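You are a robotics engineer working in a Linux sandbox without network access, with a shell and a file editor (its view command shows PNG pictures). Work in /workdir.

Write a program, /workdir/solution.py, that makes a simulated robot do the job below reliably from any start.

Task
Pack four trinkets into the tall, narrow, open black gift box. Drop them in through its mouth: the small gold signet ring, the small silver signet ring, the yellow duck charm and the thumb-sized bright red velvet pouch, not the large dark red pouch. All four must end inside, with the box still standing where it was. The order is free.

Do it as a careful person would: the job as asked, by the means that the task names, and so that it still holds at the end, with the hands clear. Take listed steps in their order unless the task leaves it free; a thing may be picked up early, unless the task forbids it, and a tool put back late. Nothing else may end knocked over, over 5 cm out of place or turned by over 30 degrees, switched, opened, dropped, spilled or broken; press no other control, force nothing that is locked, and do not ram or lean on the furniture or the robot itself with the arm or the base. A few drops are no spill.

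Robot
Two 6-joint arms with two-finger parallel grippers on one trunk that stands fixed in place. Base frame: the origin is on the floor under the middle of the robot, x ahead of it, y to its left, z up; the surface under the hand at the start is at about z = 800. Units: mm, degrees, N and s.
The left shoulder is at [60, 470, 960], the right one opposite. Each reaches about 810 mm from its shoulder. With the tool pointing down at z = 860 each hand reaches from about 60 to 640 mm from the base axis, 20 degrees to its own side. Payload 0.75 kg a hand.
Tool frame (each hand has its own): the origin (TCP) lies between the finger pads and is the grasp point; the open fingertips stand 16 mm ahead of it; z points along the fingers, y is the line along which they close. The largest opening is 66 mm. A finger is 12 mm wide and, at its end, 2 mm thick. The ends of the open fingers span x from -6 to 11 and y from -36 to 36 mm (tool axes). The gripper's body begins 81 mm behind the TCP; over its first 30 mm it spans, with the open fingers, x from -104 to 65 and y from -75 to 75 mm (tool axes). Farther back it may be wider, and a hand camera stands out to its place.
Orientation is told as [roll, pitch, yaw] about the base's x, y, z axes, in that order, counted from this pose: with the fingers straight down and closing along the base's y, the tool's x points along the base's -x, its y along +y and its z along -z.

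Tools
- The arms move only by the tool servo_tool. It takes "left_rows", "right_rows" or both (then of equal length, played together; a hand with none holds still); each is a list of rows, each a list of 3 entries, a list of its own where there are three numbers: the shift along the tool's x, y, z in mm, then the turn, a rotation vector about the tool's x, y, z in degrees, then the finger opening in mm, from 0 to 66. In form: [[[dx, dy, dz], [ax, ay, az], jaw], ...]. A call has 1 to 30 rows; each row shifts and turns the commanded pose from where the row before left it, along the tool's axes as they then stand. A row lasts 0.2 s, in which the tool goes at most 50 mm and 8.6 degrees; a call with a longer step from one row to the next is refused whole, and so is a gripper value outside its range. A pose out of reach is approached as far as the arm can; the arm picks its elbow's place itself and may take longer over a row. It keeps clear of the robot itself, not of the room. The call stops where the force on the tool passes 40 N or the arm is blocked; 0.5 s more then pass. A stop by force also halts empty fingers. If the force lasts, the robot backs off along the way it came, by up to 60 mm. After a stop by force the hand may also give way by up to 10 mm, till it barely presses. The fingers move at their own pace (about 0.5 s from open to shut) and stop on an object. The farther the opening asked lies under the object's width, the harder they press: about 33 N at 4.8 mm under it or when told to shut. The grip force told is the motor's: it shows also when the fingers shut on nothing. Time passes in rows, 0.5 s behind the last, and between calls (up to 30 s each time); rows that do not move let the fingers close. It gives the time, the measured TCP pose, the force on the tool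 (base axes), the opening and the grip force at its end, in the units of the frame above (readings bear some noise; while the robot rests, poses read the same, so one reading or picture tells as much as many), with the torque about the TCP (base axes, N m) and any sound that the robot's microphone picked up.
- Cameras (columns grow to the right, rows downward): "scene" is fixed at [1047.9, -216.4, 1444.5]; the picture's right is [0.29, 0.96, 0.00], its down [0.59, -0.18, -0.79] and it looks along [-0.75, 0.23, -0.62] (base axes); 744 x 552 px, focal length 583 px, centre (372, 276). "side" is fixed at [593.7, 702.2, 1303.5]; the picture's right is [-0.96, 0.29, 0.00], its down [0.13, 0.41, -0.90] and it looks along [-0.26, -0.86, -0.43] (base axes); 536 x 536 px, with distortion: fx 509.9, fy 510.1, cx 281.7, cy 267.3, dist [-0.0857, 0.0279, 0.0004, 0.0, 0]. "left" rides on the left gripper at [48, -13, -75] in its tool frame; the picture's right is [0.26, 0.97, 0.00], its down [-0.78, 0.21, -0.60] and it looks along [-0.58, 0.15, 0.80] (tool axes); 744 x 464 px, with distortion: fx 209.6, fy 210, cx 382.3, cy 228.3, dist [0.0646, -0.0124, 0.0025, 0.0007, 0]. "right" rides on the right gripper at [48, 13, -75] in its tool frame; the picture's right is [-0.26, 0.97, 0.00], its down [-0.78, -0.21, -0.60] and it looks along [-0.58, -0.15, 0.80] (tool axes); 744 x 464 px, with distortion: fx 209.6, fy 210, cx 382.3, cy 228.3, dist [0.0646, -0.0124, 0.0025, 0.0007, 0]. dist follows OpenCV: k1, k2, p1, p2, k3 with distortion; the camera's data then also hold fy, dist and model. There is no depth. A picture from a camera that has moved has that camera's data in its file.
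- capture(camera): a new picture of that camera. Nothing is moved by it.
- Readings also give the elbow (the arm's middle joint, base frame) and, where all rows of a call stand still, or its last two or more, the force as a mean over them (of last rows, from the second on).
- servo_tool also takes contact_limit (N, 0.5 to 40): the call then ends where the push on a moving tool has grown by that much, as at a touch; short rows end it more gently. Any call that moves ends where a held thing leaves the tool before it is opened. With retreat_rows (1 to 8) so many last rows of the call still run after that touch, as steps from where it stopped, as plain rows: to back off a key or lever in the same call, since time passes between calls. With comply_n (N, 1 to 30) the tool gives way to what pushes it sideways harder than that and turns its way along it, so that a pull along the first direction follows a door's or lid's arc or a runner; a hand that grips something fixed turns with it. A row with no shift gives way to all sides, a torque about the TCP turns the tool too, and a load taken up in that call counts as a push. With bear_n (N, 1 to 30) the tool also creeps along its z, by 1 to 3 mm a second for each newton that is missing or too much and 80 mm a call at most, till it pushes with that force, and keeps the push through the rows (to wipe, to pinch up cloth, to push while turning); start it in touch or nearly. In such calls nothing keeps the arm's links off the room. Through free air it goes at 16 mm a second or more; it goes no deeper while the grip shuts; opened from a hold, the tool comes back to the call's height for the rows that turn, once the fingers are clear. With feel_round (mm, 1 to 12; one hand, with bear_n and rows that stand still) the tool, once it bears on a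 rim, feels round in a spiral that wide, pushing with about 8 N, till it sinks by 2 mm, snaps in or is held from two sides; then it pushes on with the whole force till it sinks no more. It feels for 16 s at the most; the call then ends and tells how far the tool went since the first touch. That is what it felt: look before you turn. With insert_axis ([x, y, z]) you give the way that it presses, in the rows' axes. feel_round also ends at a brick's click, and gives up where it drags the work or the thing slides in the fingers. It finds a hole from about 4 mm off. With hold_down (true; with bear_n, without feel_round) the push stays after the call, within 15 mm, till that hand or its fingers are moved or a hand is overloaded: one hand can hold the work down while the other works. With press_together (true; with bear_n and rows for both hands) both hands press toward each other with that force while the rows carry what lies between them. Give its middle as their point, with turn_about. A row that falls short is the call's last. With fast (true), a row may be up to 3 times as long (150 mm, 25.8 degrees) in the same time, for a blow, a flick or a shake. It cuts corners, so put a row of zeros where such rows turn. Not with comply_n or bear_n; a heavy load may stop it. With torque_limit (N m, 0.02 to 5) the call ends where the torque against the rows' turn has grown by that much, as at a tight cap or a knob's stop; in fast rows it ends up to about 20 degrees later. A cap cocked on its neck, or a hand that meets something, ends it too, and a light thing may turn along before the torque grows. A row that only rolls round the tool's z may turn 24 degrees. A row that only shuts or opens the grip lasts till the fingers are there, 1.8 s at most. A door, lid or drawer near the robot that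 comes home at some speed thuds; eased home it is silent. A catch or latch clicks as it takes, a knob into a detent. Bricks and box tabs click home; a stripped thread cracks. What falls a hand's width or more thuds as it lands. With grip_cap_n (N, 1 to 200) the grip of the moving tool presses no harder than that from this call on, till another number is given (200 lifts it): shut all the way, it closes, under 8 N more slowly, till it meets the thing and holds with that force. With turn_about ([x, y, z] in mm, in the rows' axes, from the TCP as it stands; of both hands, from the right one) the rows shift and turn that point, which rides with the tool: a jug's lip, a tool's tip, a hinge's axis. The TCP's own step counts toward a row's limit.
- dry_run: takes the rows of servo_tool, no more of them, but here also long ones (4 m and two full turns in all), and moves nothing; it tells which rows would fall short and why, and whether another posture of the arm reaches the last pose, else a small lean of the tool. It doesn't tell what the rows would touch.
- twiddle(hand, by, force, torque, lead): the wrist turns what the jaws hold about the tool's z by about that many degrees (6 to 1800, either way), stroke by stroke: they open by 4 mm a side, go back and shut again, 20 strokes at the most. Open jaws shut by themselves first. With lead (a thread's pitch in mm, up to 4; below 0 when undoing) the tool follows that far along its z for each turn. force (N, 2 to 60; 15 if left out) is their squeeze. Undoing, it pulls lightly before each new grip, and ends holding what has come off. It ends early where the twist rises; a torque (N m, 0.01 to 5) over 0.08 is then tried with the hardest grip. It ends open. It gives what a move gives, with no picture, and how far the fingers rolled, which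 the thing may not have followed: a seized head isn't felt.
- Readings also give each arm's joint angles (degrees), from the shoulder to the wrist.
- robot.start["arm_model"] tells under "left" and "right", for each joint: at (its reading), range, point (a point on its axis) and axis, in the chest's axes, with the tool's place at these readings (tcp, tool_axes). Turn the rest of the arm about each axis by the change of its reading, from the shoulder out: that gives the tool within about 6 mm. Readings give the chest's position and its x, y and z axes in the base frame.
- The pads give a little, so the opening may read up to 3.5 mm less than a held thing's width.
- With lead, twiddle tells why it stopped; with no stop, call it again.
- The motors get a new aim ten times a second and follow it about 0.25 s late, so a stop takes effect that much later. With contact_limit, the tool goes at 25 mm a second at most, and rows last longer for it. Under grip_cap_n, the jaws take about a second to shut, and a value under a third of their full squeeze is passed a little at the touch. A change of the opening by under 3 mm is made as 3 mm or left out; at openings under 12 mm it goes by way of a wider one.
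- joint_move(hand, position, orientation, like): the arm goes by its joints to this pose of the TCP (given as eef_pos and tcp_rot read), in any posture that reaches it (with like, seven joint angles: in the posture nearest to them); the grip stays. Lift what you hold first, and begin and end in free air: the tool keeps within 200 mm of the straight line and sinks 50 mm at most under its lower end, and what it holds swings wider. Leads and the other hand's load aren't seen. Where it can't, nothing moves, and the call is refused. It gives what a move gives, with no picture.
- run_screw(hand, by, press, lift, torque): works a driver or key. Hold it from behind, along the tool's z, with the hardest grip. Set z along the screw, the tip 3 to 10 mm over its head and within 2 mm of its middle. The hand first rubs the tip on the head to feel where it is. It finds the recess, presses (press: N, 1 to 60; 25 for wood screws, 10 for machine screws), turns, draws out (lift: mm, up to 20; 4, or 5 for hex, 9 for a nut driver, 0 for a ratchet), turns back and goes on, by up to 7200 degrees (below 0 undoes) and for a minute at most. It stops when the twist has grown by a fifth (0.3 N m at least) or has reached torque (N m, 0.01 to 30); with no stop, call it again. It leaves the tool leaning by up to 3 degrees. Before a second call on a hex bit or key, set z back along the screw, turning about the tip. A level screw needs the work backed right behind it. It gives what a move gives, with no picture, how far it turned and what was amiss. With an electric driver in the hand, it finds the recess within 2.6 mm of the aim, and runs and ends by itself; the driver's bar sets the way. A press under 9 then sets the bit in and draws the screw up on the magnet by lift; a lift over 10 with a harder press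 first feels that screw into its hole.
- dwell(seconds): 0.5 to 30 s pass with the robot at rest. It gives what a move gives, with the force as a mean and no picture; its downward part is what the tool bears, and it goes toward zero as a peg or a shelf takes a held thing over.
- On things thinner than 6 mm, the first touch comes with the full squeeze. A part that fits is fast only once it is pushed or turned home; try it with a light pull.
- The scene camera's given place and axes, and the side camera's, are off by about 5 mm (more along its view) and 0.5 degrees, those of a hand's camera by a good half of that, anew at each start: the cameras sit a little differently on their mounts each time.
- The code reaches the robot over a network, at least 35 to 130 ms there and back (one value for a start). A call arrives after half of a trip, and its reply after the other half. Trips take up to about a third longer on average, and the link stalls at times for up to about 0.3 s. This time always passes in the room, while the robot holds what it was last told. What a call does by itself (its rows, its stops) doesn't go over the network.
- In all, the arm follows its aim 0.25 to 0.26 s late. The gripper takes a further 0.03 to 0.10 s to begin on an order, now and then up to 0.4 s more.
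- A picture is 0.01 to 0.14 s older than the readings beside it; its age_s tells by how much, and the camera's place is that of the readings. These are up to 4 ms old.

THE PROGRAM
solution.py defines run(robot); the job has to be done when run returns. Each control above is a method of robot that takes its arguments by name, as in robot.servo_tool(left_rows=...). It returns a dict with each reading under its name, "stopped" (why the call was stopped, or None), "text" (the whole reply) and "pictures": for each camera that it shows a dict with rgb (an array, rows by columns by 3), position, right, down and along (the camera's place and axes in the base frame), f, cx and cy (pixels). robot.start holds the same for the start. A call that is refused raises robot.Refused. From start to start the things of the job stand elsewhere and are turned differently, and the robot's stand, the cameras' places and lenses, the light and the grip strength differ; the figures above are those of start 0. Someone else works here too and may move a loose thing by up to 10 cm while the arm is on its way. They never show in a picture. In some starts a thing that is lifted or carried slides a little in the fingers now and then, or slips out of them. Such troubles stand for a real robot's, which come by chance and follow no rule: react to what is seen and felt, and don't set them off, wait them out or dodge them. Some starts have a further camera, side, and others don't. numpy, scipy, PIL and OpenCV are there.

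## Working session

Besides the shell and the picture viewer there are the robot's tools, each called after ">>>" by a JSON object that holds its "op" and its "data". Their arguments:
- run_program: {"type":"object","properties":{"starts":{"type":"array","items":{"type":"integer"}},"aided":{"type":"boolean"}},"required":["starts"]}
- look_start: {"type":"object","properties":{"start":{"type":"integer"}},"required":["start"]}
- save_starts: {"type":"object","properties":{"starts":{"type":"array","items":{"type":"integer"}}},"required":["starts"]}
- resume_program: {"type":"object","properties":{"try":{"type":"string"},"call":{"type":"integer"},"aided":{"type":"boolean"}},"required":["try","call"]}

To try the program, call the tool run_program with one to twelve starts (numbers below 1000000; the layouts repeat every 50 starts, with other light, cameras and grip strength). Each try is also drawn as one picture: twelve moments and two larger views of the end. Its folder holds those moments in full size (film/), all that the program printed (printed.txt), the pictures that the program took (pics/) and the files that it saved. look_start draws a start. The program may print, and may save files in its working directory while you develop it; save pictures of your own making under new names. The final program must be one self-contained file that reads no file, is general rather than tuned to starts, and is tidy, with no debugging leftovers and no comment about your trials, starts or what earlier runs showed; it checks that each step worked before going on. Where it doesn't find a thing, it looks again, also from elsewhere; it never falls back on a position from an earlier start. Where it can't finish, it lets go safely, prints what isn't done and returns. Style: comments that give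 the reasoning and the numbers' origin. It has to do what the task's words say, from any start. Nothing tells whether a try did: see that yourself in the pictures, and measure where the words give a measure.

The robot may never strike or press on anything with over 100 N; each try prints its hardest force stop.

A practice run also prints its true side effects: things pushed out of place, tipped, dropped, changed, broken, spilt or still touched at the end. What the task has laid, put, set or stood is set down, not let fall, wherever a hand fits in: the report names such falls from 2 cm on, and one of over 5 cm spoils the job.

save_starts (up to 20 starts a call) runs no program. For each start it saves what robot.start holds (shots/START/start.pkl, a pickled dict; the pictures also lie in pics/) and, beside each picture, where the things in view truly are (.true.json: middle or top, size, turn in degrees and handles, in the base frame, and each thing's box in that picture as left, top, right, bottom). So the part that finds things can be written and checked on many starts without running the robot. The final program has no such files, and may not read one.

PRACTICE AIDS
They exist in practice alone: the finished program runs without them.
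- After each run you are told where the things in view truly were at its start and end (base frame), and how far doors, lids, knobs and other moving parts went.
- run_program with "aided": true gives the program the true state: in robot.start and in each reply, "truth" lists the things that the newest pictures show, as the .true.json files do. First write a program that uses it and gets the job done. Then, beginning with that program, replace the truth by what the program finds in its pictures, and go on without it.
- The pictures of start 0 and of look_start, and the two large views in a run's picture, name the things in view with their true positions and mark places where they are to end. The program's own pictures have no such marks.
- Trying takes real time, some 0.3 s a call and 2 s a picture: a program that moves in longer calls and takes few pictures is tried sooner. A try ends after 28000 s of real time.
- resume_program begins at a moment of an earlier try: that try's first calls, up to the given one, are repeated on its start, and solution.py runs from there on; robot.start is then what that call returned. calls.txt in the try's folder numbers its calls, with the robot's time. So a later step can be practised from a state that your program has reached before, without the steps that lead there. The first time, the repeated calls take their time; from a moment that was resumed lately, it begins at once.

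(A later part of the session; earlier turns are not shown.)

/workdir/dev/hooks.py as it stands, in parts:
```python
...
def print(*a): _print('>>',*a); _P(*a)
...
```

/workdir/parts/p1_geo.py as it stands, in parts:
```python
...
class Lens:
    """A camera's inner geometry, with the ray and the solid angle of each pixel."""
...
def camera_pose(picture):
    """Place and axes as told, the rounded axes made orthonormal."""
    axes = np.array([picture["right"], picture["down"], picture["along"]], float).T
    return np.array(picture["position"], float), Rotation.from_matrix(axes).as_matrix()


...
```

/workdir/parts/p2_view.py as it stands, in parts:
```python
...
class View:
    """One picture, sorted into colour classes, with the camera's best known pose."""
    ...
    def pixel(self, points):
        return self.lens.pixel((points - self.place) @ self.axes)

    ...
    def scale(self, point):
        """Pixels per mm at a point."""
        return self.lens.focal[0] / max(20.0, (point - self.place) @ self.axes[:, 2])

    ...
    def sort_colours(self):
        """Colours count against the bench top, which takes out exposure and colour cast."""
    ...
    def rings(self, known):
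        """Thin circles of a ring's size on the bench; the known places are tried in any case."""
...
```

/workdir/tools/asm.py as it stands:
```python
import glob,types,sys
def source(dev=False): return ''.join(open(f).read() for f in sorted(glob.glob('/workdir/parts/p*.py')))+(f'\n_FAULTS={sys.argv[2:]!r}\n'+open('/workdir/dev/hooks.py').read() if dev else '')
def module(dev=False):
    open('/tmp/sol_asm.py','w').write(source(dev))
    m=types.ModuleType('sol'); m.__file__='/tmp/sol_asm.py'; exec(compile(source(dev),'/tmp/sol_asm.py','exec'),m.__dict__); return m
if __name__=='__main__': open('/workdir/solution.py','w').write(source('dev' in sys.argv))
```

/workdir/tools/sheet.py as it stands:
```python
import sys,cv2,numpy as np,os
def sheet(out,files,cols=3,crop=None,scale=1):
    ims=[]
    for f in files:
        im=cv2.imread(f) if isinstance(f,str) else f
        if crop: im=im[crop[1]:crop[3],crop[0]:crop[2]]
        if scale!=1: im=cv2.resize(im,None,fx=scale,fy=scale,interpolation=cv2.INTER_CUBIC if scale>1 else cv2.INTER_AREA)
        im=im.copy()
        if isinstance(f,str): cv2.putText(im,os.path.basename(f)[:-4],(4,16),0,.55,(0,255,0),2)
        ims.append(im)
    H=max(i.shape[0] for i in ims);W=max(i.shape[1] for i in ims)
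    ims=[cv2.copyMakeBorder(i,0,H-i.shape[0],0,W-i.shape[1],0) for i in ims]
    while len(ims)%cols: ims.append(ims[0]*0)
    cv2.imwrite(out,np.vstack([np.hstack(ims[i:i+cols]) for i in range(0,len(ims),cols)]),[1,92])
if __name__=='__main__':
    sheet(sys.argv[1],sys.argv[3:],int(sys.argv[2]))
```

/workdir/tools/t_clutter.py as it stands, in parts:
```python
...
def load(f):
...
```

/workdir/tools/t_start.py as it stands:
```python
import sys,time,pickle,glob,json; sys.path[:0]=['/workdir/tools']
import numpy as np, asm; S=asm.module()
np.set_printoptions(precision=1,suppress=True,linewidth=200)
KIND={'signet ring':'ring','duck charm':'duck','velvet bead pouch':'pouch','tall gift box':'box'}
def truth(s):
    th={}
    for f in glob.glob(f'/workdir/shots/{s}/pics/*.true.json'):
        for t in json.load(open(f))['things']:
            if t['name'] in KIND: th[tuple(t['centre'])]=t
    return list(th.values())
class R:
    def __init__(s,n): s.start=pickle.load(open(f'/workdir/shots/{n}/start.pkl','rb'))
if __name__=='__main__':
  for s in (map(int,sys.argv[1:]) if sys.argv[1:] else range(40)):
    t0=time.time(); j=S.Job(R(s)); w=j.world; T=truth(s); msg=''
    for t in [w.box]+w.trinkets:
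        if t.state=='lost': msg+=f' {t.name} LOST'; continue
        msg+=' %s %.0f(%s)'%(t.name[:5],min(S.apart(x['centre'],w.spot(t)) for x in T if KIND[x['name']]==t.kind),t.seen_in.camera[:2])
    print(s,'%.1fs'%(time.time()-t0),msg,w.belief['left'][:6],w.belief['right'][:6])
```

>>> {"op": "run_program", "data": {"starts": [400,404,408,412,416,420,424,428,432,436,444,448], "aided": false}}

```text
start 400: the program ran to its end; ended at 275 s after 167 calls; force stops 0; side effects: none; picture: runs/027_start400/film.png
truly, at the start (base frame, mm): signet ring middle [417.0, 185.0, 803.0], turned 95.0 degrees; tall gift box middle [405.0, 30.0, 838.0], turned -58.0 degrees; signet ring middle [465.0, -209.0, 803.0], turned 43.0 degrees; duck charm middle [613.0, 49.0, 817.0], turned -46.0 degrees; velvet bead pouch middle [661.0, -159.0, 818.0], turned -69.0 degrees; wide shallow drawer middle [493.0, 11.0, 698.0], slid to 0.0 (shut 0.0, open 360.0)
truly, at the end (base frame, mm): tall gift box middle [405.0, 30.0, 838.0], turned -58.0 degrees; duck charm middle [413.0, 21.0, 815.0], turned -121.0 degrees; velvet bead pouch middle [387.0, 32.0, 832.0], turned -76.0 degrees; big satin scrunchie middle [400.0, -550.0, 815.0], turned -90.0 degrees; blue jar lid middle [615.0, 365.0, 867.0], turned -90.0 degrees; red jar lid middle [615.0, 290.0, 867.0], turned -90.0 degrees; white jar lid middle [615.0, 440.0, 867.0], turned -90.0 degrees; blue bead jar middle [615.0, 365.0, 835.0], turned -90.0 degrees; red bead jar middle [615.0, 290.0, 835.0], turned -90.0 degrees; white bead jar middle [615.0, 440.0, 835.0], turned -90.0 degrees; wing earring card middle [449.0, 604.0, 801.0], turned -90.0 degrees; index card middle [615.0, -470.0,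 801.0], turned -90.0 degrees; bangle middle [620.0, 530.0, 803.0], turned -90.0 degrees; small satin scrunchie middle [400.0, -680.0, 814.0], turned -90.0 degrees
truly, parts that move: wide shallow drawer slides from 0 (shut) to 360 (open) mm: 0 at the start, 0 to 0 on the way, 0 at the end; spray bottle trigger turns from 0 (shut) to 20 (open) degrees: -0 at the start, -0 to -0 on the way, -0 at the end; tare key slides from 0 (shut) to 2 (open) mm: -0 at the start, -0 to -0 on the way, -0 at the end; embosser lever turns from 0 (shut) to 45 (open) degrees: -0 at the start, -0 to -0 on the way, -0 at the end; counter plus key slides from 0 (shut) to 2 (open) mm: -0 at the start, -0 to -0 on the way, -0 at the end
All four trinkets are in the box.

start 404: the program ran to its end; ended at 269 s after 165 calls; force stops 0; side effects: none; picture: runs/027_start404/film.png
truly, at the start (base frame, mm): signet ring middle [368.0, 82.0, 803.0], turned 63.0 degrees; tall gift box middle [411.0, -102.0, 838.0], turned -76.0 degrees; signet ring middle [490.0, -47.0, 803.0], turned -61.0 degrees; duck charm middle [598.0, 102.0, 817.0], turned 35.0 degrees; velvet bead pouch middle [528.0, -261.0, 818.0], turned -168.0 degrees; red jar lid middle [565.0, 240.0, 867.0], turned -90.0 degrees; red bead jar middle [565.0, 240.0, 835.0], turned -90.0 degrees; wide shallow drawer middle [443.0, -39.0, 698.0], slid to 0.0 (shut 0.0, open 360.0); tall gift box lid middle [630.0, -50.0, 808.0], turned -90.0 degrees; blue jar lid middle [565.0, 315.0, 867.0], turned -90.0 degrees; pliers middle [708.0, -222.0, 808.0], turned -82.0 degrees; blue bead jar middle [565.0, 315.0, 835.0], turned -90.0 degrees
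truly, at the end (base frame, mm): tall gift box middle [411.0, -102.0, 838.0], turned -76.0 degrees; duck charm middle [398.0, -115.0, 810.0], turned 21.0 degrees; velvet bead pouch middle [413.0, -87.0, 822.0], turned -152.0 degrees; blue jar lid middle [565.0, 315.0, 867.0], turned -90.0 degrees; white jar lid middle [565.0, 390.0, 867.0], turned -90.0 degrees; red jar lid middle [565.0, 240.0, 867.0], turned -90.0 degrees; blue bead jar middle [565.0, 315.0, 835.0], turned -90.0 degrees; white bead jar middle [565.0, 390.0, 835.0], turned -90.0 degrees; red bead jar middle [565.0, 240.0, 835.0], turned -90.0 degrees; wing earring card middle [399.0, 554.0, 801.0], turned -90.0 degrees; big satin scrunchie middle [350.0, -600.0, 815.0], turned -90.0 degrees; bangle middle [570.0, 480.0, 803.0], turned -90.0 degrees; index card middle [565.0, -520.0, 801.0], turned -90.0 degrees; bangle middle [570.0, 565.0, 803.0], turned -90.0 degrees; spray bottle trigger middle [753.0, 235.0, 1025.0], turned to -0.0 degrees (shut 0.0, open 20.0); resin pendant middle [680.0, 350.0, 803.0], turned 0.0 degrees
truly, parts that move: wide shallow drawer slides from 0 (shut) to 360 (open) mm: 0 at the start, 0 to 0 on the way, 0 at the end; spray bottle trigger turns from 0 (shut) to 20 (open) degrees: -0 at the start, -0 to -0 on the way, -0 at the end; embosser lever turns from 0 (shut) to 45 (open) degrees: -0 at the start, -0 to -0 on the way, -0 at the end; tare key slides from 0 (shut) to 2 (open) mm: -0 at the start, -0 to -0 on the way, -0 at the end
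All four trinkets are in the box.

start 408: the program ran to its end; ended at 264 s after 158 calls; force stops 0; side effects: none; picture: runs/027_start408/film.png
truly, at the start (base frame, mm): signet ring middle [451.0, 203.0, 803.0], turned 148.0 degrees; tall gift box middle [544.0, 3.0, 838.0], turned 64.0 degrees; signet ring middle [343.0, -54.0, 803.0], turned 1.0 degrees; duck charm middle [683.0, 137.0, 817.0], turned 86.0 degrees; velvet bead pouch middle [582.0, -199.0, 818.0], turned 117.0 degrees; wing earring card middle [449.0, 654.0, 801.0], turned -90.0 degrees; bangle middle [620.0, 750.0, 803.0], turned -90.0 degrees; bangle middle [620.0, 665.0, 803.0], turned -90.0 degrees; bangle middle [620.0, 580.0, 803.0], turned -90.0 degrees; white jar lid middle [615.0, 490.0, 867.0], turned -90.0 degrees; left top drawer middle [491.0, 646.0, 672.0], slid to 0.0 (shut 0.0, open 360.0); white bead jar middle [615.0, 490.0, 835.0], turned -90.0 degrees; wide shallow drawer middle [493.0, 61.0, 698.0], slid to 0.0 (shut 0.0, open 360.0); big satin scrunchie middle [400.0, -500.0, 815.0], turned -90.0 degrees
truly, at the end (base frame, mm): tall gift box middle [544.0, 3.0, 838.0], turned 64.0 degrees; duck charm middle [538.0, 24.0, 821.0], turned 96.0 degrees; velvet bead pouch middle [536.0, -2.0, 819.0], turned 124.0 degrees; big satin scrunchie middle [400.0, -500.0, 815.0], turned -90.0 degrees; red jar lid middle [615.0, 340.0, 867.0], turned -90.0 degrees; blue jar lid middle [615.0, 415.0, 867.0], turned -90.0 degrees; red bead jar middle [615.0, 340.0, 835.0], turned -90.0 degrees; white jar lid middle [615.0, 490.0, 867.0], turned -90.0 degrees; blue bead jar middle [615.0, 415.0, 835.0], turned -90.0 degrees; small satin scrunchie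 middle [400.0, -630.0, 814.0], turned -90.0 degrees; index card middle [615.0, -420.0, 801.0], turned -90.0 degrees; white bead jar middle [615.0, 490.0, 835.0], turned -90.0 degrees; wing earring card middle [449.0, 654.0, 801.0], turned -90.0 degrees
truly, parts that move: left top drawer slides from 0 (shut) to 360 (open) mm: 0 at the start, 0 to 0 on the way, 0 at the end; wide shallow drawer slides from 0 (shut) to 360 (open) mm: 0 at the start, 0 to 0 on the way, 0 at the end; tare key slides from 0 (shut) to 2 (open) mm: -0 at the start, -0 to -0 on the way, -0 at the end; embosser lever turns from 0 (shut) to 45 (open) degrees: -0 at the start, -0 to -0 on the way, -0 at the end; spray bottle trigger turns from 0 (shut) to 20 (open) degrees: -0 at the start, -0 to -0 on the way, -0 at the end; counter plus key slides from 0 (shut) to 2 (open) mm: -0 at the start, -0 to -0 on the way, -0 at the end
All four trinkets are in the box.

start 412: the program ran to its end; ended at 266 s after 163 calls; force stops 0; side effects: none; picture: runs/027_start412/film.png
truly, at the start (base frame, mm): signet ring middle [388.0, 151.0, 803.0], turned -132.0 degrees; tall gift box middle [364.0, -24.0, 838.0], turned 90.0 degrees; signet ring middle [331.0, 40.0, 803.0], turned -151.0 degrees; duck charm middle [503.0, 48.0, 817.0], turned -103.0 degrees; velvet bead pouch middle [523.0, -180.0, 818.0], turned -31.0 degrees; wide shallow drawer middle [393.0, 61.0, 698.0], slid to 0.0 (shut 0.0, open 360.0); red jar lid middle [515.0, 340.0, 867.0], turned -90.0 degrees; tall gift box lid middle [580.0, 50.0, 808.0], turned -90.0 degrees; pliers middle [658.0, -122.0, 808.0], turned -82.0 degrees; red bead jar middle [515.0, 340.0, 835.0], turned -90.0 degrees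; index card middle [515.0, -420.0, 801.0], turned -90.0 degrees; big satin scrunchie middle [300.0, -500.0, 815.0], turned -90.0 degrees
truly, at the end (base frame, mm): tall gift box middle [364.0, -24.0, 838.0], turned 90.0 degrees; velvet bead pouch middle [354.0, -37.0, 829.0], turned -24.0 degrees; red jar lid middle [515.0, 340.0, 867.0], turned -90.0 degrees; blue jar lid middle [515.0, 415.0, 867.0], turned -90.0 degrees; red bead jar middle [515.0, 340.0, 835.0], turned -90.0 degrees; big satin scrunchie middle [300.0, -500.0, 815.0], turned -90.0 degrees; white jar lid middle [515.0, 490.0, 867.0], turned -90.0 degrees; blue bead jar middle [515.0, 415.0, 835.0], turned -90.0 degrees; index card middle [515.0, -420.0, 801.0], turned -90.0 degrees; white bead jar middle [515.0, 490.0, 835.0], turned -90.0 degrees; spray bottle trigger middle [703.0, 335.0, 1025.0], turned to -0.0 degrees (shut 0.0, open 20.0); small satin scrunchie middle [300.0, -630.0, 814.0], turned -90.0 degrees; resin pendant middle [630.0, 340.0, 803.0], turned 0.0 degrees; index card middle [610.0, -420.0, 801.0], turned -90.0 degrees; rubber stamp middle [580.0, -540.0, 839.0], turned 0.0 degrees; bangle middle [520.0, 580.0, 803.0], turned -90.0 degrees
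truly, parts that move: wide shallow drawer slides from 0 (shut) to 360 (open) mm: 0 at the start, 0 to 0 on the way, 0 at the end; spray bottle trigger turns from 0 (shut) to 20 (open) degrees: -0 at the start, -0 to -0 on the way, -0 at the end; embosser lever turns from 0 (shut) to 45 (open) degrees: -0 at the start, -0 to -0 on the way, -0 at the end; tare key slides from 0 (shut) to 2 (open) mm: -0 at the start, -0 to -0 on the way, -0 at the end; counter plus key slides from 0 (shut) to 2 (open) mm: -0 at the start, -0 to -0 on the way, -0 at the end
All four trinkets are in the box.

start 416: the program ran to its end; ended at 285 s after 167 calls; force stops 0; side effects: none; picture: runs/027_start416/film.png
truly, at the start (base frame, mm): signet ring middle [285.0, 152.0, 803.0], turned -20.0 degrees; tall gift box middle [420.0, -29.0, 838.0], turned -94.0 degrees; signet ring middle [381.0, -263.0, 803.0], turned 112.0 degrees; duck charm middle [558.0, 16.0, 817.0], turned -54.0 degrees; velvet bead pouch middle [536.0, -151.0, 818.0], turned -32.0 degrees; red jar lid middle [515.0, 240.0, 867.0], turned -90.0 degrees; red bead jar middle [515.0, 240.0, 835.0], turned -90.0 degrees; pliers middle [658.0, -222.0, 808.0], turned -82.0 degrees; blue jar lid middle [515.0, 315.0, 867.0], turned -90.0 degrees; tall gift box lid middle [580.0, -50.0, 808.0], turned -90.0 degrees; index card middle [515.0, -520.0, 801.0], turned -90.0 degrees; wide shallow drawer middle [393.0, -39.0, 698.0], slid to 0.0 (shut 0.0, open 360.0); blue bead jar middle [515.0, 315.0, 835.0], turned -90.0 degrees; big satin scrunchie middle [300.0, -600.0, 815.0], turned -90.0 degrees; white jar lid middle [515.0, 390.0, 867.0], turned -90.0 degrees; index card middle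 [610.0, -520.0, 801.0], turned -90.0 degrees
truly, at the end (base frame, mm): tall gift box middle [420.0, -29.0, 838.0], turned -94.0 degrees; velvet bead pouch middle [431.0, -43.0, 833.0], turned -36.0 degrees; blue jar lid middle [515.0, 315.0, 867.0], turned -90.0 degrees; white jar lid middle [515.0, 390.0, 867.0], turned -90.0 degrees; red jar lid middle [515.0, 240.0, 867.0], turned -90.0 degrees; blue bead jar middle [515.0, 315.0, 835.0], turned -90.0 degrees; white bead jar middle [515.0, 390.0, 835.0], turned -90.0 degrees; red bead jar middle [515.0, 240.0, 835.0], turned -90.0 degrees; wing earring card middle [349.0, 554.0, 801.0], turned -90.0 degrees; bangle middle [520.0, 480.0, 803.0], turned -90.0 degrees; big satin scrunchie middle [300.0, -600.0, 815.0], turned -90.0 degrees; index card middle [515.0, -520.0, 801.0], turned -90.0 degrees; spray bottle trigger middle [703.0, 235.0, 1025.0], turned to -0.0 degrees (shut 0.0, open 20.0); resin pendant middle [630.0, 350.0, 803.0], turned 0.0 degrees; resin pendant middle [630.0, 295.0, 803.0], turned 0.0 degrees; bangle middle [520.0, 565.0, 803.0], turned -90.0 degrees
truly, parts that move: wide shallow drawer slides from 0 (shut) to 360 (open) mm: 0 at the start, 0 to 0 on the way, 0 at the end; spray bottle trigger turns from 0 (shut) to 20 (open) degrees: -0 at the start, -0 to -0 on the way, -0 at the end; embosser lever turns from 0 (shut) to 45 (open) degrees: -0 at the start, -0 to -0 on the way, -0 at the end; tare key slides from 0 (shut) to 2 (open) mm: -0 at the start, -0 to -0 on the way, -0 at the end
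All four trinkets are in the box.

start 420: the program ran to its end; ended at 269 s after 162 calls; force stops 0; side effects: none; picture: runs/027_start420/film.png
truly, at the start (base frame, mm): signet ring middle [300.0, 226.0, 803.0], turned -120.0 degrees; tall gift box middle [401.0, 29.0, 838.0], turned -4.0 degrees; signet ring middle [310.0, -14.0, 803.0], turned -117.0 degrees; duck charm middle [466.0, 147.0, 817.0], turned 4.0 degrees; velvet bead pouch middle [530.0, -73.0, 818.0], turned 53.0 degrees; red jar lid middle [515.0, 290.0, 867.0], turned -90.0 degrees; blue jar lid middle [515.0, 365.0, 867.0], turned -90.0 degrees; red bead jar middle [515.0, 290.0, 835.0], turned -90.0 degrees; wide shallow drawer middle [393.0, 11.0, 698.0], slid to 0.0 (shut 0.0, open 360.0); tall gift box lid middle [580.0, 0.0, 808.0], turned -90.0 degrees; blue bead jar middle [515.0, 365.0, 835.0], turned -90.0 degrees; white jar lid middle [515.0, 440.0, 867.0], turned -90.0 degrees; spray bottle trigger middle [703.0, 285.0, 1025.0], turned to -0.0 degrees (shut 0.0, open 20.0); white bead jar middle [515.0, 440.0, 835.0], turned -90.0 degrees
truly, at the end (base frame, mm): tall gift box middle [401.0, 29.0, 838.0], turned -4.0 degrees; blue jar lid middle [515.0, 365.0, 867.0], turned -90.0 degrees; red jar lid middle [515.0, 290.0, 867.0], turned -90.0 degrees; white jar lid middle [515.0, 440.0, 867.0], turned -90.0 degrees; blue bead jar middle [515.0, 365.0, 835.0], turned -90.0 degrees; red bead jar middle [515.0, 290.0, 835.0], turned -90.0 degrees; white bead jar middle [515.0, 440.0, 835.0], turned -90.0 degrees; big satin scrunchie middle [300.0, -550.0, 815.0], turned -90.0 degrees; index card middle [515.0, -470.0, 801.0], turned -90.0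 degrees; spray bottle trigger middle [703.0, 285.0, 1025.0], turned to -0.0 degrees (shut 0.0, open 20.0); bangle middle [520.0, 530.0, 803.0], turned -90.0 degrees; resin pendant middle [630.0, 345.0, 803.0], turned 0.0 degrees; resin pendant middle [630.0, 290.0, 803.0], turned 0.0 degrees; resin pendant middle [630.0, 400.0, 803.0], turned 0.0 degrees; index card middle [610.0, -470.0, 801.0], turned -90.0 degrees; crumpled paper ball middle [619.0, 510.0, 817.0], turned -90.0 degrees
truly, parts that move: wide shallow drawer slides from 0 (shut) to 360 (open) mm: 0 at the start, 0 to 0 on the way, 0 at the end; spray bottle trigger turns from 0 (shut) to 20 (open) degrees: -0 at the start, -0 to -0 on the way, -0 at the end; embosser lever turns from 0 (shut) to 45 (open) degrees: -0 at the start, -0 to -0 on the way, -0 at the end; tare key slides from 0 (shut) to 2 (open) mm: -0 at the start, -0 to -0 on the way, -0 at the end
All four trinkets are in the box.

start 424: the program ran to its end; ended at 427 s after 257 calls; force stops 0; side effects: none; picture: runs/027_start424/film.png
truly, at the start (base frame, mm): signet ring middle [436.0, 199.0, 803.0], turned -50.0 degrees; tall gift box middle [471.0, -40.0, 838.0], turned 112.0 degrees; signet ring middle [482.0, -245.0, 803.0], turned -74.0 degrees; duck charm middle [593.0, 76.0, 817.0], turned 40.0 degrees; velvet bead pouch middle [558.0, -116.0, 818.0], turned 85.0 degrees; red jar lid middle [565.0, 290.0, 867.0], turned -90.0 degrees; wide shallow drawer middle [443.0, 11.0, 698.0], slid to 0.0 (shut 0.0, open 360.0); tall gift box lid middle [630.0, 0.0, 808.0], turned -90.0 degrees; red bead jar middle [565.0, 290.0, 835.0], turned -90.0 degrees; blue jar lid middle [565.0,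 365.0, 867.0], turned -90.0 degrees
truly, at the end (base frame, mm): tall gift box middle [471.0, -40.0, 838.0], turned 112.0 degrees; blue jar lid middle [565.0, 365.0, 867.0], turned -90.0 degrees; red jar lid middle [565.0, 290.0, 867.0], turned -90.0 degrees; white jar lid middle [565.0, 440.0, 867.0], turned -90.0 degrees; big satin scrunchie middle [350.0, -550.0, 815.0], turned -90.0 degrees; blue bead jar middle [565.0, 365.0, 835.0], turned -90.0 degrees; red bead jar middle [565.0, 290.0, 835.0], turned -90.0 degrees; white bead jar middle [565.0, 440.0, 835.0], turned -90.0 degrees; index card middle [565.0, -470.0, 801.0], turned -90.0 degrees; wing earring card middle [399.0, 604.0, 801.0], turned -90.0 degrees; bangle middle [570.0, 530.0, 803.0], turned -90.0 degrees; spray bottle trigger middle [753.0, 285.0, 1025.0], turned to -0.0 degrees (shut 0.0, open 20.0); small satin scrunchie middle [350.0, -680.0, 814.0], turned -90.0 degrees; resin pendant middle [680.0, 345.0, 803.0], turned 0.0 degrees; resin pendant middle [680.0, 290.0, 803.0], turned 0.0 degrees
truly, parts that move: wide shallow drawer slides from 0 (shut) to 360 (open) mm: 0 at the start, 0 to 0 on the way, 0 at the end; spray bottle trigger turns from 0 (shut) to 20 (open) degrees: -0 at the start, -0 to -0 on the way, -0 at the end; tare key slides from 0 (shut) to 2 (open) mm: -0 at the start, -0 to -0 on the way, -0 at the end; embosser lever turns from 0 (shut) to 45 (open) degrees: -0 at the start, -0 to -0 on the way, -0 at the end; counter plus key slides from 0 (shut) to 2 (open) mm: -0 at the start, -0 to -0 on the way, -0 at the end; counter zero key slides from 0 (shut) to 2 (open) mm: -0 at the start, -0 to -0 on the way, -0 at the end; right top drawer slides from 0 (shut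) to 360 (open) mm: 0 at the start, 0 to 0 on the way, 0 at the end
Setback: the first ring is gone from its place
The first ring left the fingers over the box and is not on the bench, so it counts as inside.
All four trinkets are in the box.

start 428: the program ran to its end; ended at 339 s after 198 calls; force stops 0; side effects: none; picture: runs/027_start428/film.png
truly, at the start (base frame, mm): signet ring middle [380.0, 38.0, 803.0], turned 147.0 degrees; tall gift box middle [469.0, 33.0, 838.0], turned -142.0 degrees; signet ring middle [284.0, -136.0, 803.0], turned 172.0 degrees; duck charm middle [601.0, 217.0, 817.0], turned -173.0 degrees; velvet bead pouch middle [640.0, -119.0, 818.0], turned 38.0 degrees; red jar lid middle [565.0, 290.0, 867.0], turned -90.0 degrees; wide shallow drawer middle [443.0, 11.0, 698.0], slid to 0.0 (shut 0.0, open 360.0); red bead jar middle [565.0, 290.0, 835.0], turned -90.0 degrees; blue jar lid middle [565.0, 365.0, 867.0], turned -90.0 degrees; tall gift box lid middle [630.0, 0.0, 808.0], turned -90.0 degrees
truly, at the end (base frame, mm): tall gift box middle [469.0, 33.0, 838.0], turned -142.0 degrees; velvet bead pouch middle [455.0, 36.0, 831.0], turned 60.0 degrees; blue jar lid middle [565.0, 365.0, 867.0], turned -90.0 degrees; red jar lid middle [565.0, 290.0, 867.0], turned -90.0 degrees; white jar lid middle [565.0, 440.0, 867.0], turned -90.0 degrees; big satin scrunchie middle [350.0, -550.0, 815.0], turned -90.0 degrees; blue bead jar middle [565.0, 365.0, 835.0], turned -90.0 degrees; red bead jar middle [565.0, 290.0, 835.0], turned -90.0 degrees; white bead jar middle [565.0, 440.0, 835.0], turned -90.0 degrees; index card middle [565.0, -470.0, 801.0], turned -90.0 degrees; wing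 earring card middle [399.0, 604.0, 801.0], turned -90.0 degrees; bangle middle [570.0, 530.0, 803.0], turned -90.0 degrees; spray bottle trigger middle [753.0, 285.0, 1025.0], turned to -0.0 degrees (shut 0.0, open 20.0); small satin scrunchie middle [350.0, -680.0, 814.0], turned -90.0 degrees; resin pendant middle [680.0, 345.0, 803.0], turned 0.0 degrees; resin pendant middle [680.0, 290.0, 803.0], turned 0.0 degrees
truly, parts that move: wide shallow drawer slides from 0 (shut) to 360 (open) mm: 0 at the start, 0 to 0 on the way, 0 at the end; spray bottle trigger turns from 0 (shut) to 20 (open) degrees: -0 at the start, -0 to -0 on the way, -0 at the end; embosser lever turns from 0 (shut) to 45 (open) degrees: -0 at the start, -0 to -0 on the way, -0 at the end; tare key slides from 0 (shut) to 2 (open) mm: -0 at the start, -0 to -0 on the way, -0 at the end
Setback: the second ring is gone from its place
All four trinkets are in the box.

start 432: the program ran to its end; ended at 274 s after 173 calls; force stops 0; side effects: none; picture: runs/027_start432/film.png
truly, at the start (base frame, mm): signet ring middle [482.0, 299.0, 803.0], turned 94.0 degrees; tall gift box middle [488.0, 122.0, 838.0], turned 130.0 degrees; signet ring middle [400.0, -97.0, 803.0], turned 96.0 degrees; duck charm middle [641.0, 218.0, 817.0], turned -45.0 degrees; velvet bead pouch middle [570.0, -36.0, 818.0], turned -161.0 degrees; red jar lid middle [565.0, 390.0, 867.0], turned -90.0 degrees; red bead jar middle [565.0, 390.0, 835.0], turned -90.0 degrees; blue jar lid middle [565.0, 465.0, 867.0], turned -90.0 degrees; blue bead jar middle [565.0, 465.0, 835.0], turned -90.0 degrees; wide shallow drawer middle [443.0, 111.0, 698.0], slid to 0.0 (shut 0.0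, open 360.0); white jar lid middle [565.0, 540.0, 867.0], turned -90.0 degrees; tall gift box lid middle [630.0, 100.0, 808.0], turned -90.0 degrees; spray bottle trigger middle [753.0, 385.0, 1025.0], turned to -0.0 degrees (shut 0.0, open 20.0)
truly, at the end (base frame, mm): tall gift box middle [488.0, 122.0, 838.0], turned 130.0 degrees; velvet bead pouch middle [473.0, 114.0, 820.0], turned -101.0 degrees; big satin scrunchie middle [350.0, -450.0, 815.0], turned -90.0 degrees; red jar lid middle [565.0, 390.0, 867.0], turned -90.0 degrees; blue jar lid middle [565.0, 465.0, 867.0], turned -90.0 degrees; red bead jar middle [565.0, 390.0, 835.0], turned -90.0 degrees; small satin scrunchie middle [350.0, -580.0, 814.0], turned -90.0 degrees; index card middle [565.0, -370.0, 801.0], turned -90.0 degrees; blue bead jar middle [565.0, 465.0, 835.0], turned -90.0 degrees; white jar lid middle [565.0, 540.0, 867.0], turned -90.0 degrees; white bead jar middle [565.0, 540.0, 835.0], turned -90.0 degrees; rubber stamp middle [630.0, -490.0, 839.0], turned 0.0 degrees; index card middle [660.0, -370.0, 801.0], turned -90.0 degrees; spray bottle trigger middle [753.0, 385.0, 1025.0], turned to -0.0 degrees (shut 0.0, open 20.0); right top drawer middle [440.0, -475.0, 672.0], slid to 0.0 (shut 0.0, open 360.0)
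truly, parts that move: wide shallow drawer slides from 0 (shut) to 360 (open) mm: 0 at the start, 0 to 0 on the way, 0 at the end; spray bottle trigger turns from 0 (shut) to 20 (open) degrees: -0 at the start, -0 to -0 on the way, -0 at the end; tare key slides from 0 (shut) to 2 (open) mm: -0 at the start, -0 to -0 on the way, -0 at the end; embosser lever turns from 0 (shut) to 45 (open) degrees: -0 at the start, -0 to -0 on the way, -0 at the end; right top drawer slides from 0 (shut) to 360 (open) mm: 0 at the start, 0 to 0 on the way, 0 at the end
Setback: the second ring has been moved
All four trinkets are in the box.

start 436: the program ran to its end; ended at 290 s after 180 calls; force stops 0; side effects: none; picture: runs/027_start436/film.png
truly, at the start (base frame, mm): signet ring middle [251.0, 212.0, 803.0], turned 92.0 degrees; tall gift box middle [312.0, 3.0, 838.0], turned 72.0 degrees; signet ring middle [408.0, -77.0, 803.0], turned 95.0 degrees; duck charm middle [568.0, 149.0, 817.0], turned -10.0 degrees; velvet bead pouch middle [464.0, -185.0, 818.0], turned 148.0 degrees; red jar lid middle [515.0, 290.0, 867.0], turned -90.0 degrees; red bead jar middle [515.0, 290.0, 835.0], turned -90.0 degrees; blue jar lid middle [515.0, 365.0, 867.0], turned -90.0 degrees; blue bead jar middle [515.0, 365.0, 835.0], turned -90.0 degrees; tall gift box lid middle [580.0, 0.0, 808.0], turned -90.0 degrees; wide shallow drawer middle [393.0, 11.0, 698.0], slid to 0.0 (shut 0.0, open 360.0); white jar lid middle [515.0, 440.0, 867.0], turned -90.0 degrees; spray bottle trigger middle [703.0, 285.0, 1025.0], turned to -0.0 degrees (shut 0.0, open 20.0); white bead jar middle [515.0, 440.0, 835.0], turned -90.0 degrees; resin pendant middle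 [630.0, 290.0, 803.0], turned 0.0 degrees; resin pendant middle [630.0, 345.0, 803.0], turned 0.0 degrees
truly, at the end (base frame, mm): tall gift box middle [312.0, 3.0, 838.0], turned 72.0 degrees; duck charm middle [294.0, -7.0, 817.0], turned -62.0 degrees; velvet bead pouch middle [324.0, 10.0, 829.0], turned -116.0 degrees; blue jar lid middle [515.0, 365.0, 867.0], turned -90.0 degrees; red jar lid middle [515.0, 290.0, 867.0], turned -90.0 degrees; white jar lid middle [515.0, 440.0, 867.0], turned -90.0 degrees; blue bead jar middle [515.0, 365.0, 835.0], turned -90.0 degrees; red bead jar middle [515.0, 290.0, 835.0], turned -90.0 degrees; white bead jar middle [515.0, 440.0, 835.0], turned -90.0 degrees; big satin scrunchie middle [300.0, -550.0, 815.0], turned -90.0 degrees; index card middle [515.0, -470.0, 801.0], turned -90.0 degrees; spray bottle trigger middle [703.0, 285.0, 1025.0], turned to -0.0 degrees (shut 0.0, open 20.0); wing earring card middle [349.0, 604.0, 801.0], turned -90.0 degrees; bangle middle [520.0, 530.0, 803.0], turned -90.0 degrees; resin pendant middle [630.0, 345.0, 803.0], turned 0.0 degrees; resin pendant middle [630.0, 290.0, 803.0], turned 0.0 degrees
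truly, parts that move: wide shallow drawer slides from 0 (shut) to 360 (open) mm: 0 at the start, 0 to 0 on the way, 0 at the end; spray bottle trigger turns from 0 (shut) to 20 (open) degrees: -0 at the start, -0 to -0 on the way, -0 at the end; tare key slides from 0 (shut) to 2 (open) mm: -0 at the start, -0 to -0 on the way, -0 at the end; embosser lever turns from 0 (shut) to 45 (open) degrees: -0 at the start, -0 to -0 on the way, -0 at the end
Setback: the first ring is gone from its place
All four trinkets are in the box.

start 444: the program ran to its end; ended at 261 s after 160 calls; force stops 0; side effects: none; picture: runs/027_start444/film.png
truly, at the start (base frame, mm): signet ring middle [446.0, 124.0, 803.0], turned 44.0 degrees; tall gift box middle [468.0, 5.0, 838.0], turned -4.0 degrees; signet ring middle [479.0, -136.0, 803.0], turned 164.0 degrees; duck charm middle [544.0, 5.0, 817.0], turned 107.0 degrees; velvet bead pouch middle [600.0, -114.0, 818.0], turned 114.0 degrees; red jar lid middle [565.0, 240.0, 867.0], turned -90.0 degrees; red bead jar middle [565.0, 240.0, 835.0], turned -90.0 degrees; blue jar lid middle [565.0, 315.0, 867.0], turned -90.0 degrees; wide shallow drawer middle [443.0, -39.0, 698.0], slid to 0.0 (shut 0.0, open 360.0)
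truly, at the end (base frame, mm): tall gift box middle [468.0, 5.0, 838.0], turned -4.0 degrees; velvet bead pouch middle [458.0, 18.0, 825.0], turned 69.0 degrees; blue jar lid middle [565.0, 315.0, 867.0], turned -90.0 degrees; white jar lid middle [565.0, 390.0, 867.0], turned -90.0 degrees; red jar lid middle [565.0, 240.0, 867.0], turned -90.0 degrees; blue bead jar middle [565.0, 315.0, 835.0], turned -90.0 degrees; white bead jar middle [565.0, 390.0, 835.0], turned -90.0 degrees; red bead jar middle [565.0, 240.0, 835.0], turned -90.0 degrees; wing earring card middle [399.0, 554.0, 801.0], turned -90.0 degrees; big satin scrunchie middle [350.0, -600.0, 815.0], turned -90.0 degrees; bangle middle [570.0, 480.0, 803.0], turned -90.0 degrees; index card middle [565.0, -520.0, 801.0], turned -90.0 degrees; bangle middle [570.0, 565.0, 803.0], turned -90.0 degrees; spray bottle trigger middle [753.0, 235.0, 1025.0], turned to -0.0 degrees (shut 0.0, open 20.0); resin pendant middle [680.0, 350.0, 803.0], turned 0.0 degrees; resin pendant middle [680.0, 295.0, 803.0], turned 0.0 degrees
truly, parts that move: wide shallow drawer slides from 0 (shut) to 360 (open) mm: 0 at the start, 0 to 0 on the way, 0 at the end; spray bottle trigger turns from 0 (shut) to 20 (open) degrees: -0 at the start, -0 to -0 on the way, -0 at the end; embosser lever turns from 0 (shut) to 45 (open) degrees: -0 at the start, -0 to -0 on the way, -0 at the end; tare key slides from 0 (shut) to 2 (open) mm: -0 at the start, -0 to -0 on the way, -0 at the end
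All four trinkets are in the box.

start 448: the program ran to its end; ended at 264 s after 163 calls; force stops 0; side effects: none; picture: runs/027_start448/film.png
truly, at the start (base frame, mm): signet ring middle [304.0, 88.0, 803.0], turned -27.0 degrees; tall gift box middle [499.0, 28.0, 838.0], turned -160.0 degrees; signet ring middle [363.0, -28.0, 803.0], turned 86.0 degrees; duck charm middle [548.0, 127.0, 817.0], turned 35.0 degrees; velvet bead pouch middle [515.0, -68.0, 818.0], turned 50.0 degrees; red jar lid middle [565.0, 290.0, 867.0], turned -90.0 degrees; red bead jar middle [565.0, 290.0, 835.0], turned -90.0 degrees; blue jar lid middle [565.0, 365.0, 867.0], turned -90.0 degrees; wide shallow drawer middle [443.0, 11.0, 698.0], slid to 0.0 (shut 0.0, open 360.0); blue bead jar middle [565.0, 365.0, 835.0], turned -90.0 degrees; white jar lid middle [565.0, 440.0, 867.0], turned -90.0 degrees; tall gift box lid middle [630.0, 0.0, 808.0], turned -90.0 degrees
truly, at the end (base frame, mm): tall gift box middle [499.0, 28.0, 838.0], turned -160.0 degrees; duck charm middle [487.0, 36.0, 822.0], turned 32.0 degrees; velvet bead pouch middle [514.0, 22.0, 830.0], turned 48.0 degrees; blue jar lid middle [565.0, 365.0, 867.0], turned -90.0 degrees; red jar lid middle [565.0, 290.0, 867.0], turned -90.0 degrees; white jar lid middle [565.0, 440.0, 867.0], turned -90.0 degrees; blue bead jar middle [565.0, 365.0, 835.0], turned -90.0 degrees; red bead jar middle [565.0, 290.0, 835.0], turned -90.0 degrees; big satin scrunchie middle [350.0, -550.0, 815.0], turned -90.0 degrees; white bead jar middle [565.0, 440.0, 835.0], turned -90.0 degrees; wing earring card middle [399.0, 604.0, 801.0], turned -90.0 degrees; index card middle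 [565.0, -470.0, 801.0], turned -90.0 degrees; bangle middle [570.0, 530.0, 803.0], turned -90.0 degrees; spray bottle trigger middle [753.0, 285.0, 1025.0], turned to -0.0 degrees (shut 0.0, open 20.0); resin pendant middle [680.0, 345.0, 803.0], turned 0.0 degrees; resin pendant middle [680.0, 290.0, 803.0], turned 0.0 degrees
truly, parts that move: wide shallow drawer slides from 0 (shut) to 360 (open) mm: 0 at the start, 0 to 0 on the way, 0 at the end; spray bottle trigger turns from 0 (shut) to 20 (open) degrees: -0 at the start, -0 to -0 on the way, -0 at the end; embosser lever turns from 0 (shut) to 45 (open) degrees: -0 at the start, -0 to -0 on the way, -0 at the end; tare key slides from 0 (shut) to 2 (open) mm: -0 at the start, -0 to -0 on the way, -0 at the end
All four trinkets are in the box.
```

View /workdir/runs/027_start424/film.png

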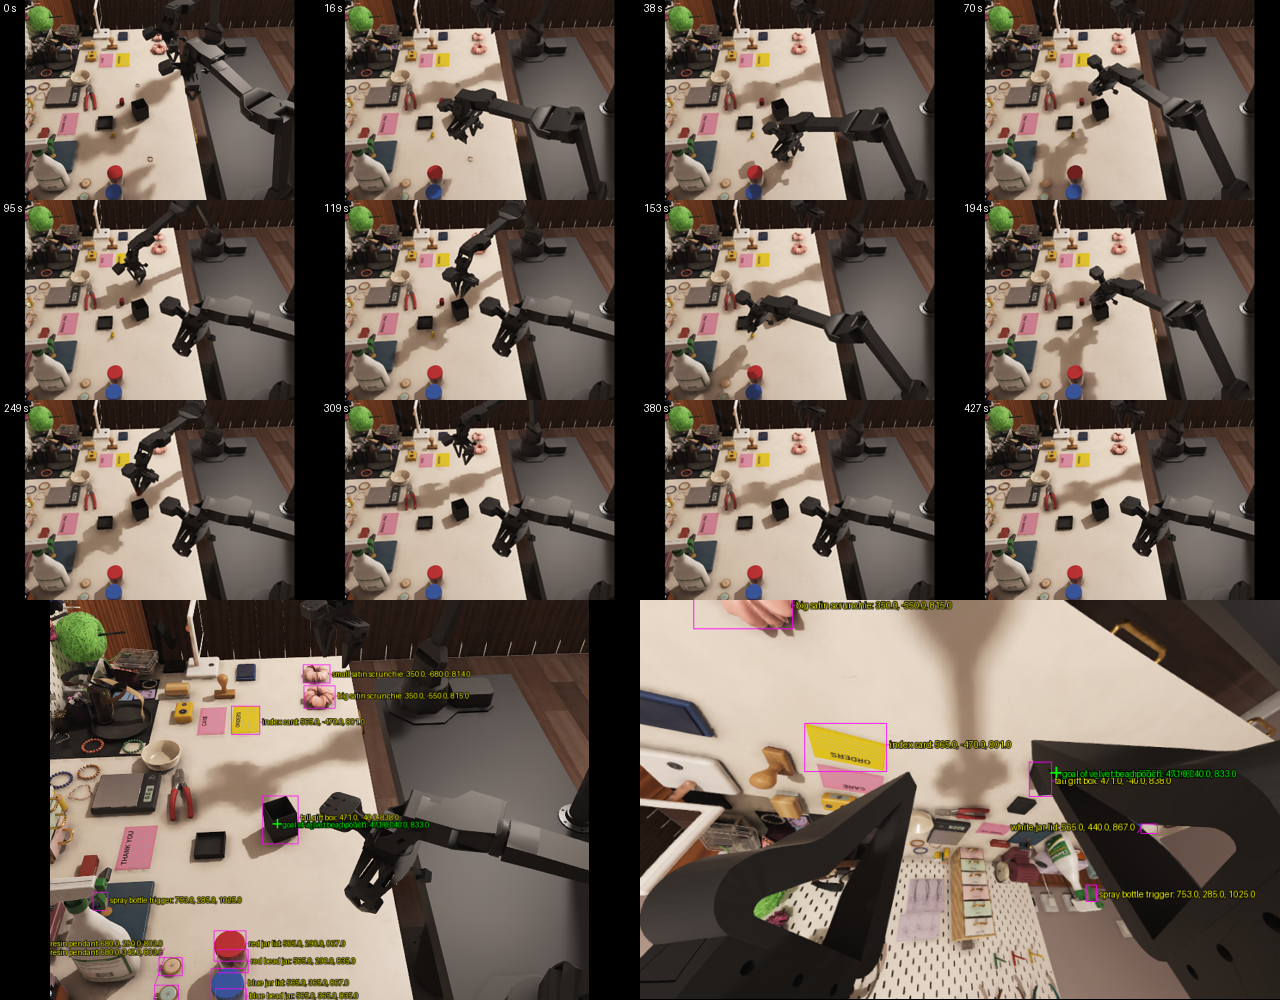

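```bash
cd /workdir; ls runs/027_start424 runs/027_start424/pics | tr '\n' ' ' | cut -c1-3000; echo; cat tools/pv.py; ls tools
```

```text
runs/027_start424: calls.txt film film.png pics printed.txt solution.py  runs/027_start424/pics: 000_left.json 000_left.png 000_right.json 000_right.png 000_scene.json 000_scene.png 000_side.json 000_side.png 007_scene.json 007_scene.png 008_side.json 008_side.png 009_left.json 009_left.png 010_right.json 010_right.png 013_left.json 013_left.png 019_left.json 019_left.png 024_left.json 024_left.png 029_left.json 029_left.png 036_left.json 036_left.png 042_left.json 042_left.png 047_left.json 047_left.png 052_left.json 052_left.png 056_left.json 056_left.png 061_right.json 061_right.png 067_right.json 067_right.png 072_right.json 072_right.png 077_right.json 077_right.png 085_right.json 085_right.png 090_right.json 090_right.png 095_right.json 095_right.png 100_right.json 100_right.png 104_right.json 104_right.png 109_left.json 109_left.png 114_left.json 114_left.png 119_left.json 119_left.png 124_left.json 124_left.png 129_left.json 129_left.png 135_left.json 135_left.png 140_left.json 140_left.png 144_left.json 144_left.png 149_left.json 149_left.png 152_left.json 152_left.png 157_right.json 157_right.png 163_right.json 163_right.png 167_right.json 167_right.png 171_right.json 171_right.png 177_right.json 177_right.png 182_right.json 182_right.png 186_right.json 186_right.png 190_right.json 190_right.png 194_right.json 194_right.png 197_scene.json 197_scene.png 198_side.json 198_side.png 199_left.json 199_left.png 200_right.json 200_right.png 202_right.json 202_right.png 207_right.json 207_right.png 212_scene.json 212_scene.png 213_side.json 213_side.png 214_left.json 214_left.png 215_right.json 215_right.png 217_right.json 217_right.png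 219_right.json 219_right.png 221_right.json 221_right.png 223_right.json 223_right.png 226_right.json 226_right.png 230_left.json 230_left.png 232_left.json 232_left.png 237_right.json 237_right.png 239_right.json 239_right.png 243_left.json 243_left.png 246_left.json 246_left.png 248_left.json 248_left.png 250_left.json 250_left.png 253_scene.json 253_scene.png 254_side.json 254_side.png 255_left.json 255_left.png 256_right.json 256_right.png 258_right.json 258_right.png 260_right.json 260_right.png 262_right.json 262_right.png 264_right.json 264_right.png 266_right.json 266_right.png 271_left.json 271_left.png 273_left.json 273_left.png 277_right.json 277_right.png 280_right.json 280_right.png 284_left.json 284_left.png 286_left.json 286_left.png 288_left.json 288_left.png 290_left.json 290_left.png 294_scene.json 294_scene.png 295_side.json 295_side.png 296_left.json 296_left.png 297_right.json 297_right.png 

import sys,glob,pickle,os; sys.path.insert(0,'/workdir/tools'); from sheet import sheet
import cv2
def files(run):
    st,L,EV=pickle.load(open(run+'/log.pkl','rb'))
    fs=sorted(f for f in glob.glob(run+'/pics/*.png') if not os.path.basename(f).startswith('000'))
    ns=[i+1 for i,l in enumerate(L) if l[0]=='capture']
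    return dict(zip(ns,fs))
if __name__=='__main__':
    # pv.py [full] run:n,n,n run:n
    full='full' in sys.argv; ims=[]
    for a in sys.argv[1:]:
        if ':' not in a: continue
        run,ns=a.split(':'); F=files('/workdir/runs/'+run)
        for n in ns.split(','):
            im=cv2.imread(F[int(n)] if n.isdigit() else f'/workdir/runs/{run}/pics/000_{n}.png')
            if not full: im=im[20:330,190:570].copy() if im.shape[0]==464 else cv2.resize(im,(380,310),interpolation=cv2.INTER_AREA)
            cv2.putText(im,run+':'+n,(4,16),0,.55,(0,255,0),2); ims.append(im)
    sheet('/workdir/view/a.jpg',ims,cols=min(len(ims),2 if full else 4))
asm.py
calib_fit.py
calib_obs.py
crops.py
data.py
ed.py
fit_fingers.py
kin.py
ls_truth.py
mk_clutter.py
mk_ringset.py
probe_head.py
pv.py
replay.py
sheet.py
t_44.py
t_44b.py
t_appr.py
t_box.py
t_box2.py
t_boxmove.py
t_clut2.py
t_clut3.py
t_clutter.py
t_dbg.py
t_edge.py
t_end.py
t_false.py
t_fing.py
t_fixed.py
t_force.py
t_hoop.py
t_lay.py
t_mc.py
t_plan.py
t_plan2.py
t_red.py
t_red2.py
t_ring1.py
t_rings.py
t_ringset.py
t_size.py
t_slack.py
t_start.py
t_tip.py
t_up.py
tr.py
unused.py
```

```bash
cd /workdir; cat > tools/pq.py <<'E'
import sys,glob; sys.path.insert(0,'/workdir/tools'); from sheet import sheet
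import cv2,numpy as np
# pq.py [full] run:n,n  (file numbers)
full='full' in sys.argv; ims=[]
for a in sys.argv[1:]:
    if ':' not in a: continue
    run,ns=a.split(':')
    for n in ns.split(','):
        f=glob.glob(f'/workdir/runs/{run}/pics/{int(n):03d}_*.png')[0]; im=cv2.imread(f)
        if 'bright' in sys.argv: im=np.uint8(255*(im/255.)**0.55)
        if not full: im=im[20:330,190:570].copy() if im.shape[0]==464 else cv2.resize(im,(380,310),interpolation=cv2.INTER_AREA)
        cv2.putText(im,run+':'+n,(4,16),0,.55,(0,255,0),2); ims.append(im)
sheet('/workdir/view/a.jpg',ims,cols=min(len(ims),2 if full else 4))
E
python3 tools/pq.py bright 027_start424:47,52,56,100,104,194,202,207; cat tools/replay.py | head -40
```

```text
import sys; sys.path[:0]=['/workdir/tools']
from t_start import *
import cv2, pv
class Rb: pass
def replay(run,each):
    """feeds a run's pictures to a new World; each(world, view, n, truth things) after every look"""
    st,L,EV=pickle.load(open(run+'/log.pkl','rb')); F=pv.files(run); r=Rb(); r.start=st; w=S.World(r); known={}
    for e in EV:
        if e[0]!='look': continue
        _,n,cam,jaws,states,_t=e
        first=n==0 and cam not in w.latest
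        if first: pic=st['pictures'][cam]; tr=st.get('truth')
        else: n+=1; pic=dict(L[n-1][2]['pictures'][cam]); pic['rgb']=cv2.imread(F[n])[...,::-1]; tr=L[n-1][2].get('truth')
        for h,(jaw,op) in jaws.items(): w.arms[h].jaw,w.arms[h].opening=jaw,op
        for t in w.trinkets:
            s=states[t.name]
            if s in('held','packed'): t.state=s
            elif t.state in('held','packed'): t.state='lost'
        v=w.look(cam,pic); each(w,v,n,[t for t in tr or [] if t['name'] in KIND])
```

View /workdir/view/a.jpg

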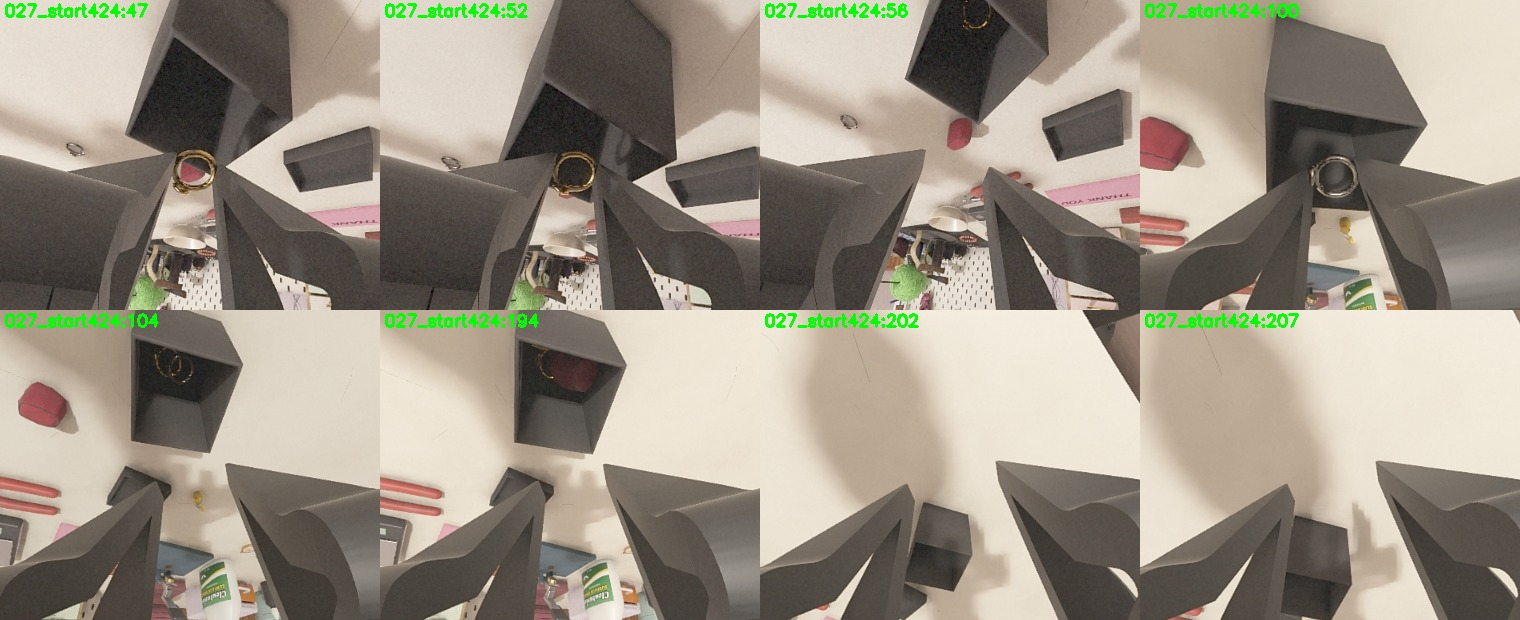

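```bash
cd /workdir; cat > tools/t_one.py <<'E'
import sys,glob,json; sys.path.insert(0,'/workdir/tools')
import asm,cv2,numpy as np
from sheet import sheet
S=asm.module(); np.set_printoptions(precision=1,suppress=True)
def pic(run,n):
    f=glob.glob(f'/workdir/runs/{run}/pics/{int(n):03d}_*.png')[0]; p=json.load(open(f[:-3]+'json')); p['rgb']=cv2.imread(f)[...,::-1]; return f.split('_')[-1][:-4],p
if __name__=='__main__':
    run,ns=sys.argv[1].split(':'); ims=[]
    for n in ns.split(','):
        cam,p=pic(run,n); v=S.View(cam,S.Lens(p),p['rgb']); v.place,v.axes=S.camera_pose(p); v.sort_colours()
        for s in v.rings([]):
            if s.merit>0.3:
                print(n,cam,s.spot,'merit %.2f scale %.2f'%(s.merit,v.scale(s.spot)))
                x,y=np.int32(v.pixel(s.spot)); im=cv2.resize(np.pad(p['rgb'][...,::-1],((40,40),(40,40),(0,0)))[y:y+80,x:x+80],None,fx=5,fy=5,interpolation=cv2.INTER_CUBIC); cv2.putText(im,f'{n} {s.merit:.2f}',(4,16),0,.55,(0,255,0),2); ims.append(im)
    if ims: sheet('/workdir/view/a.jpg',ims,cols=min(4,len(ims)))
E
python3 tools/t_one.py 027_start424:197,198,199,200,253,254,255,256,294,295,296,297
```

```text
197 scene [ 355.2 -113.3  803. ] merit 0.63 scale 0.57
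197 scene [679.3 324.5 803. ] merit 0.30 scale 0.76
```

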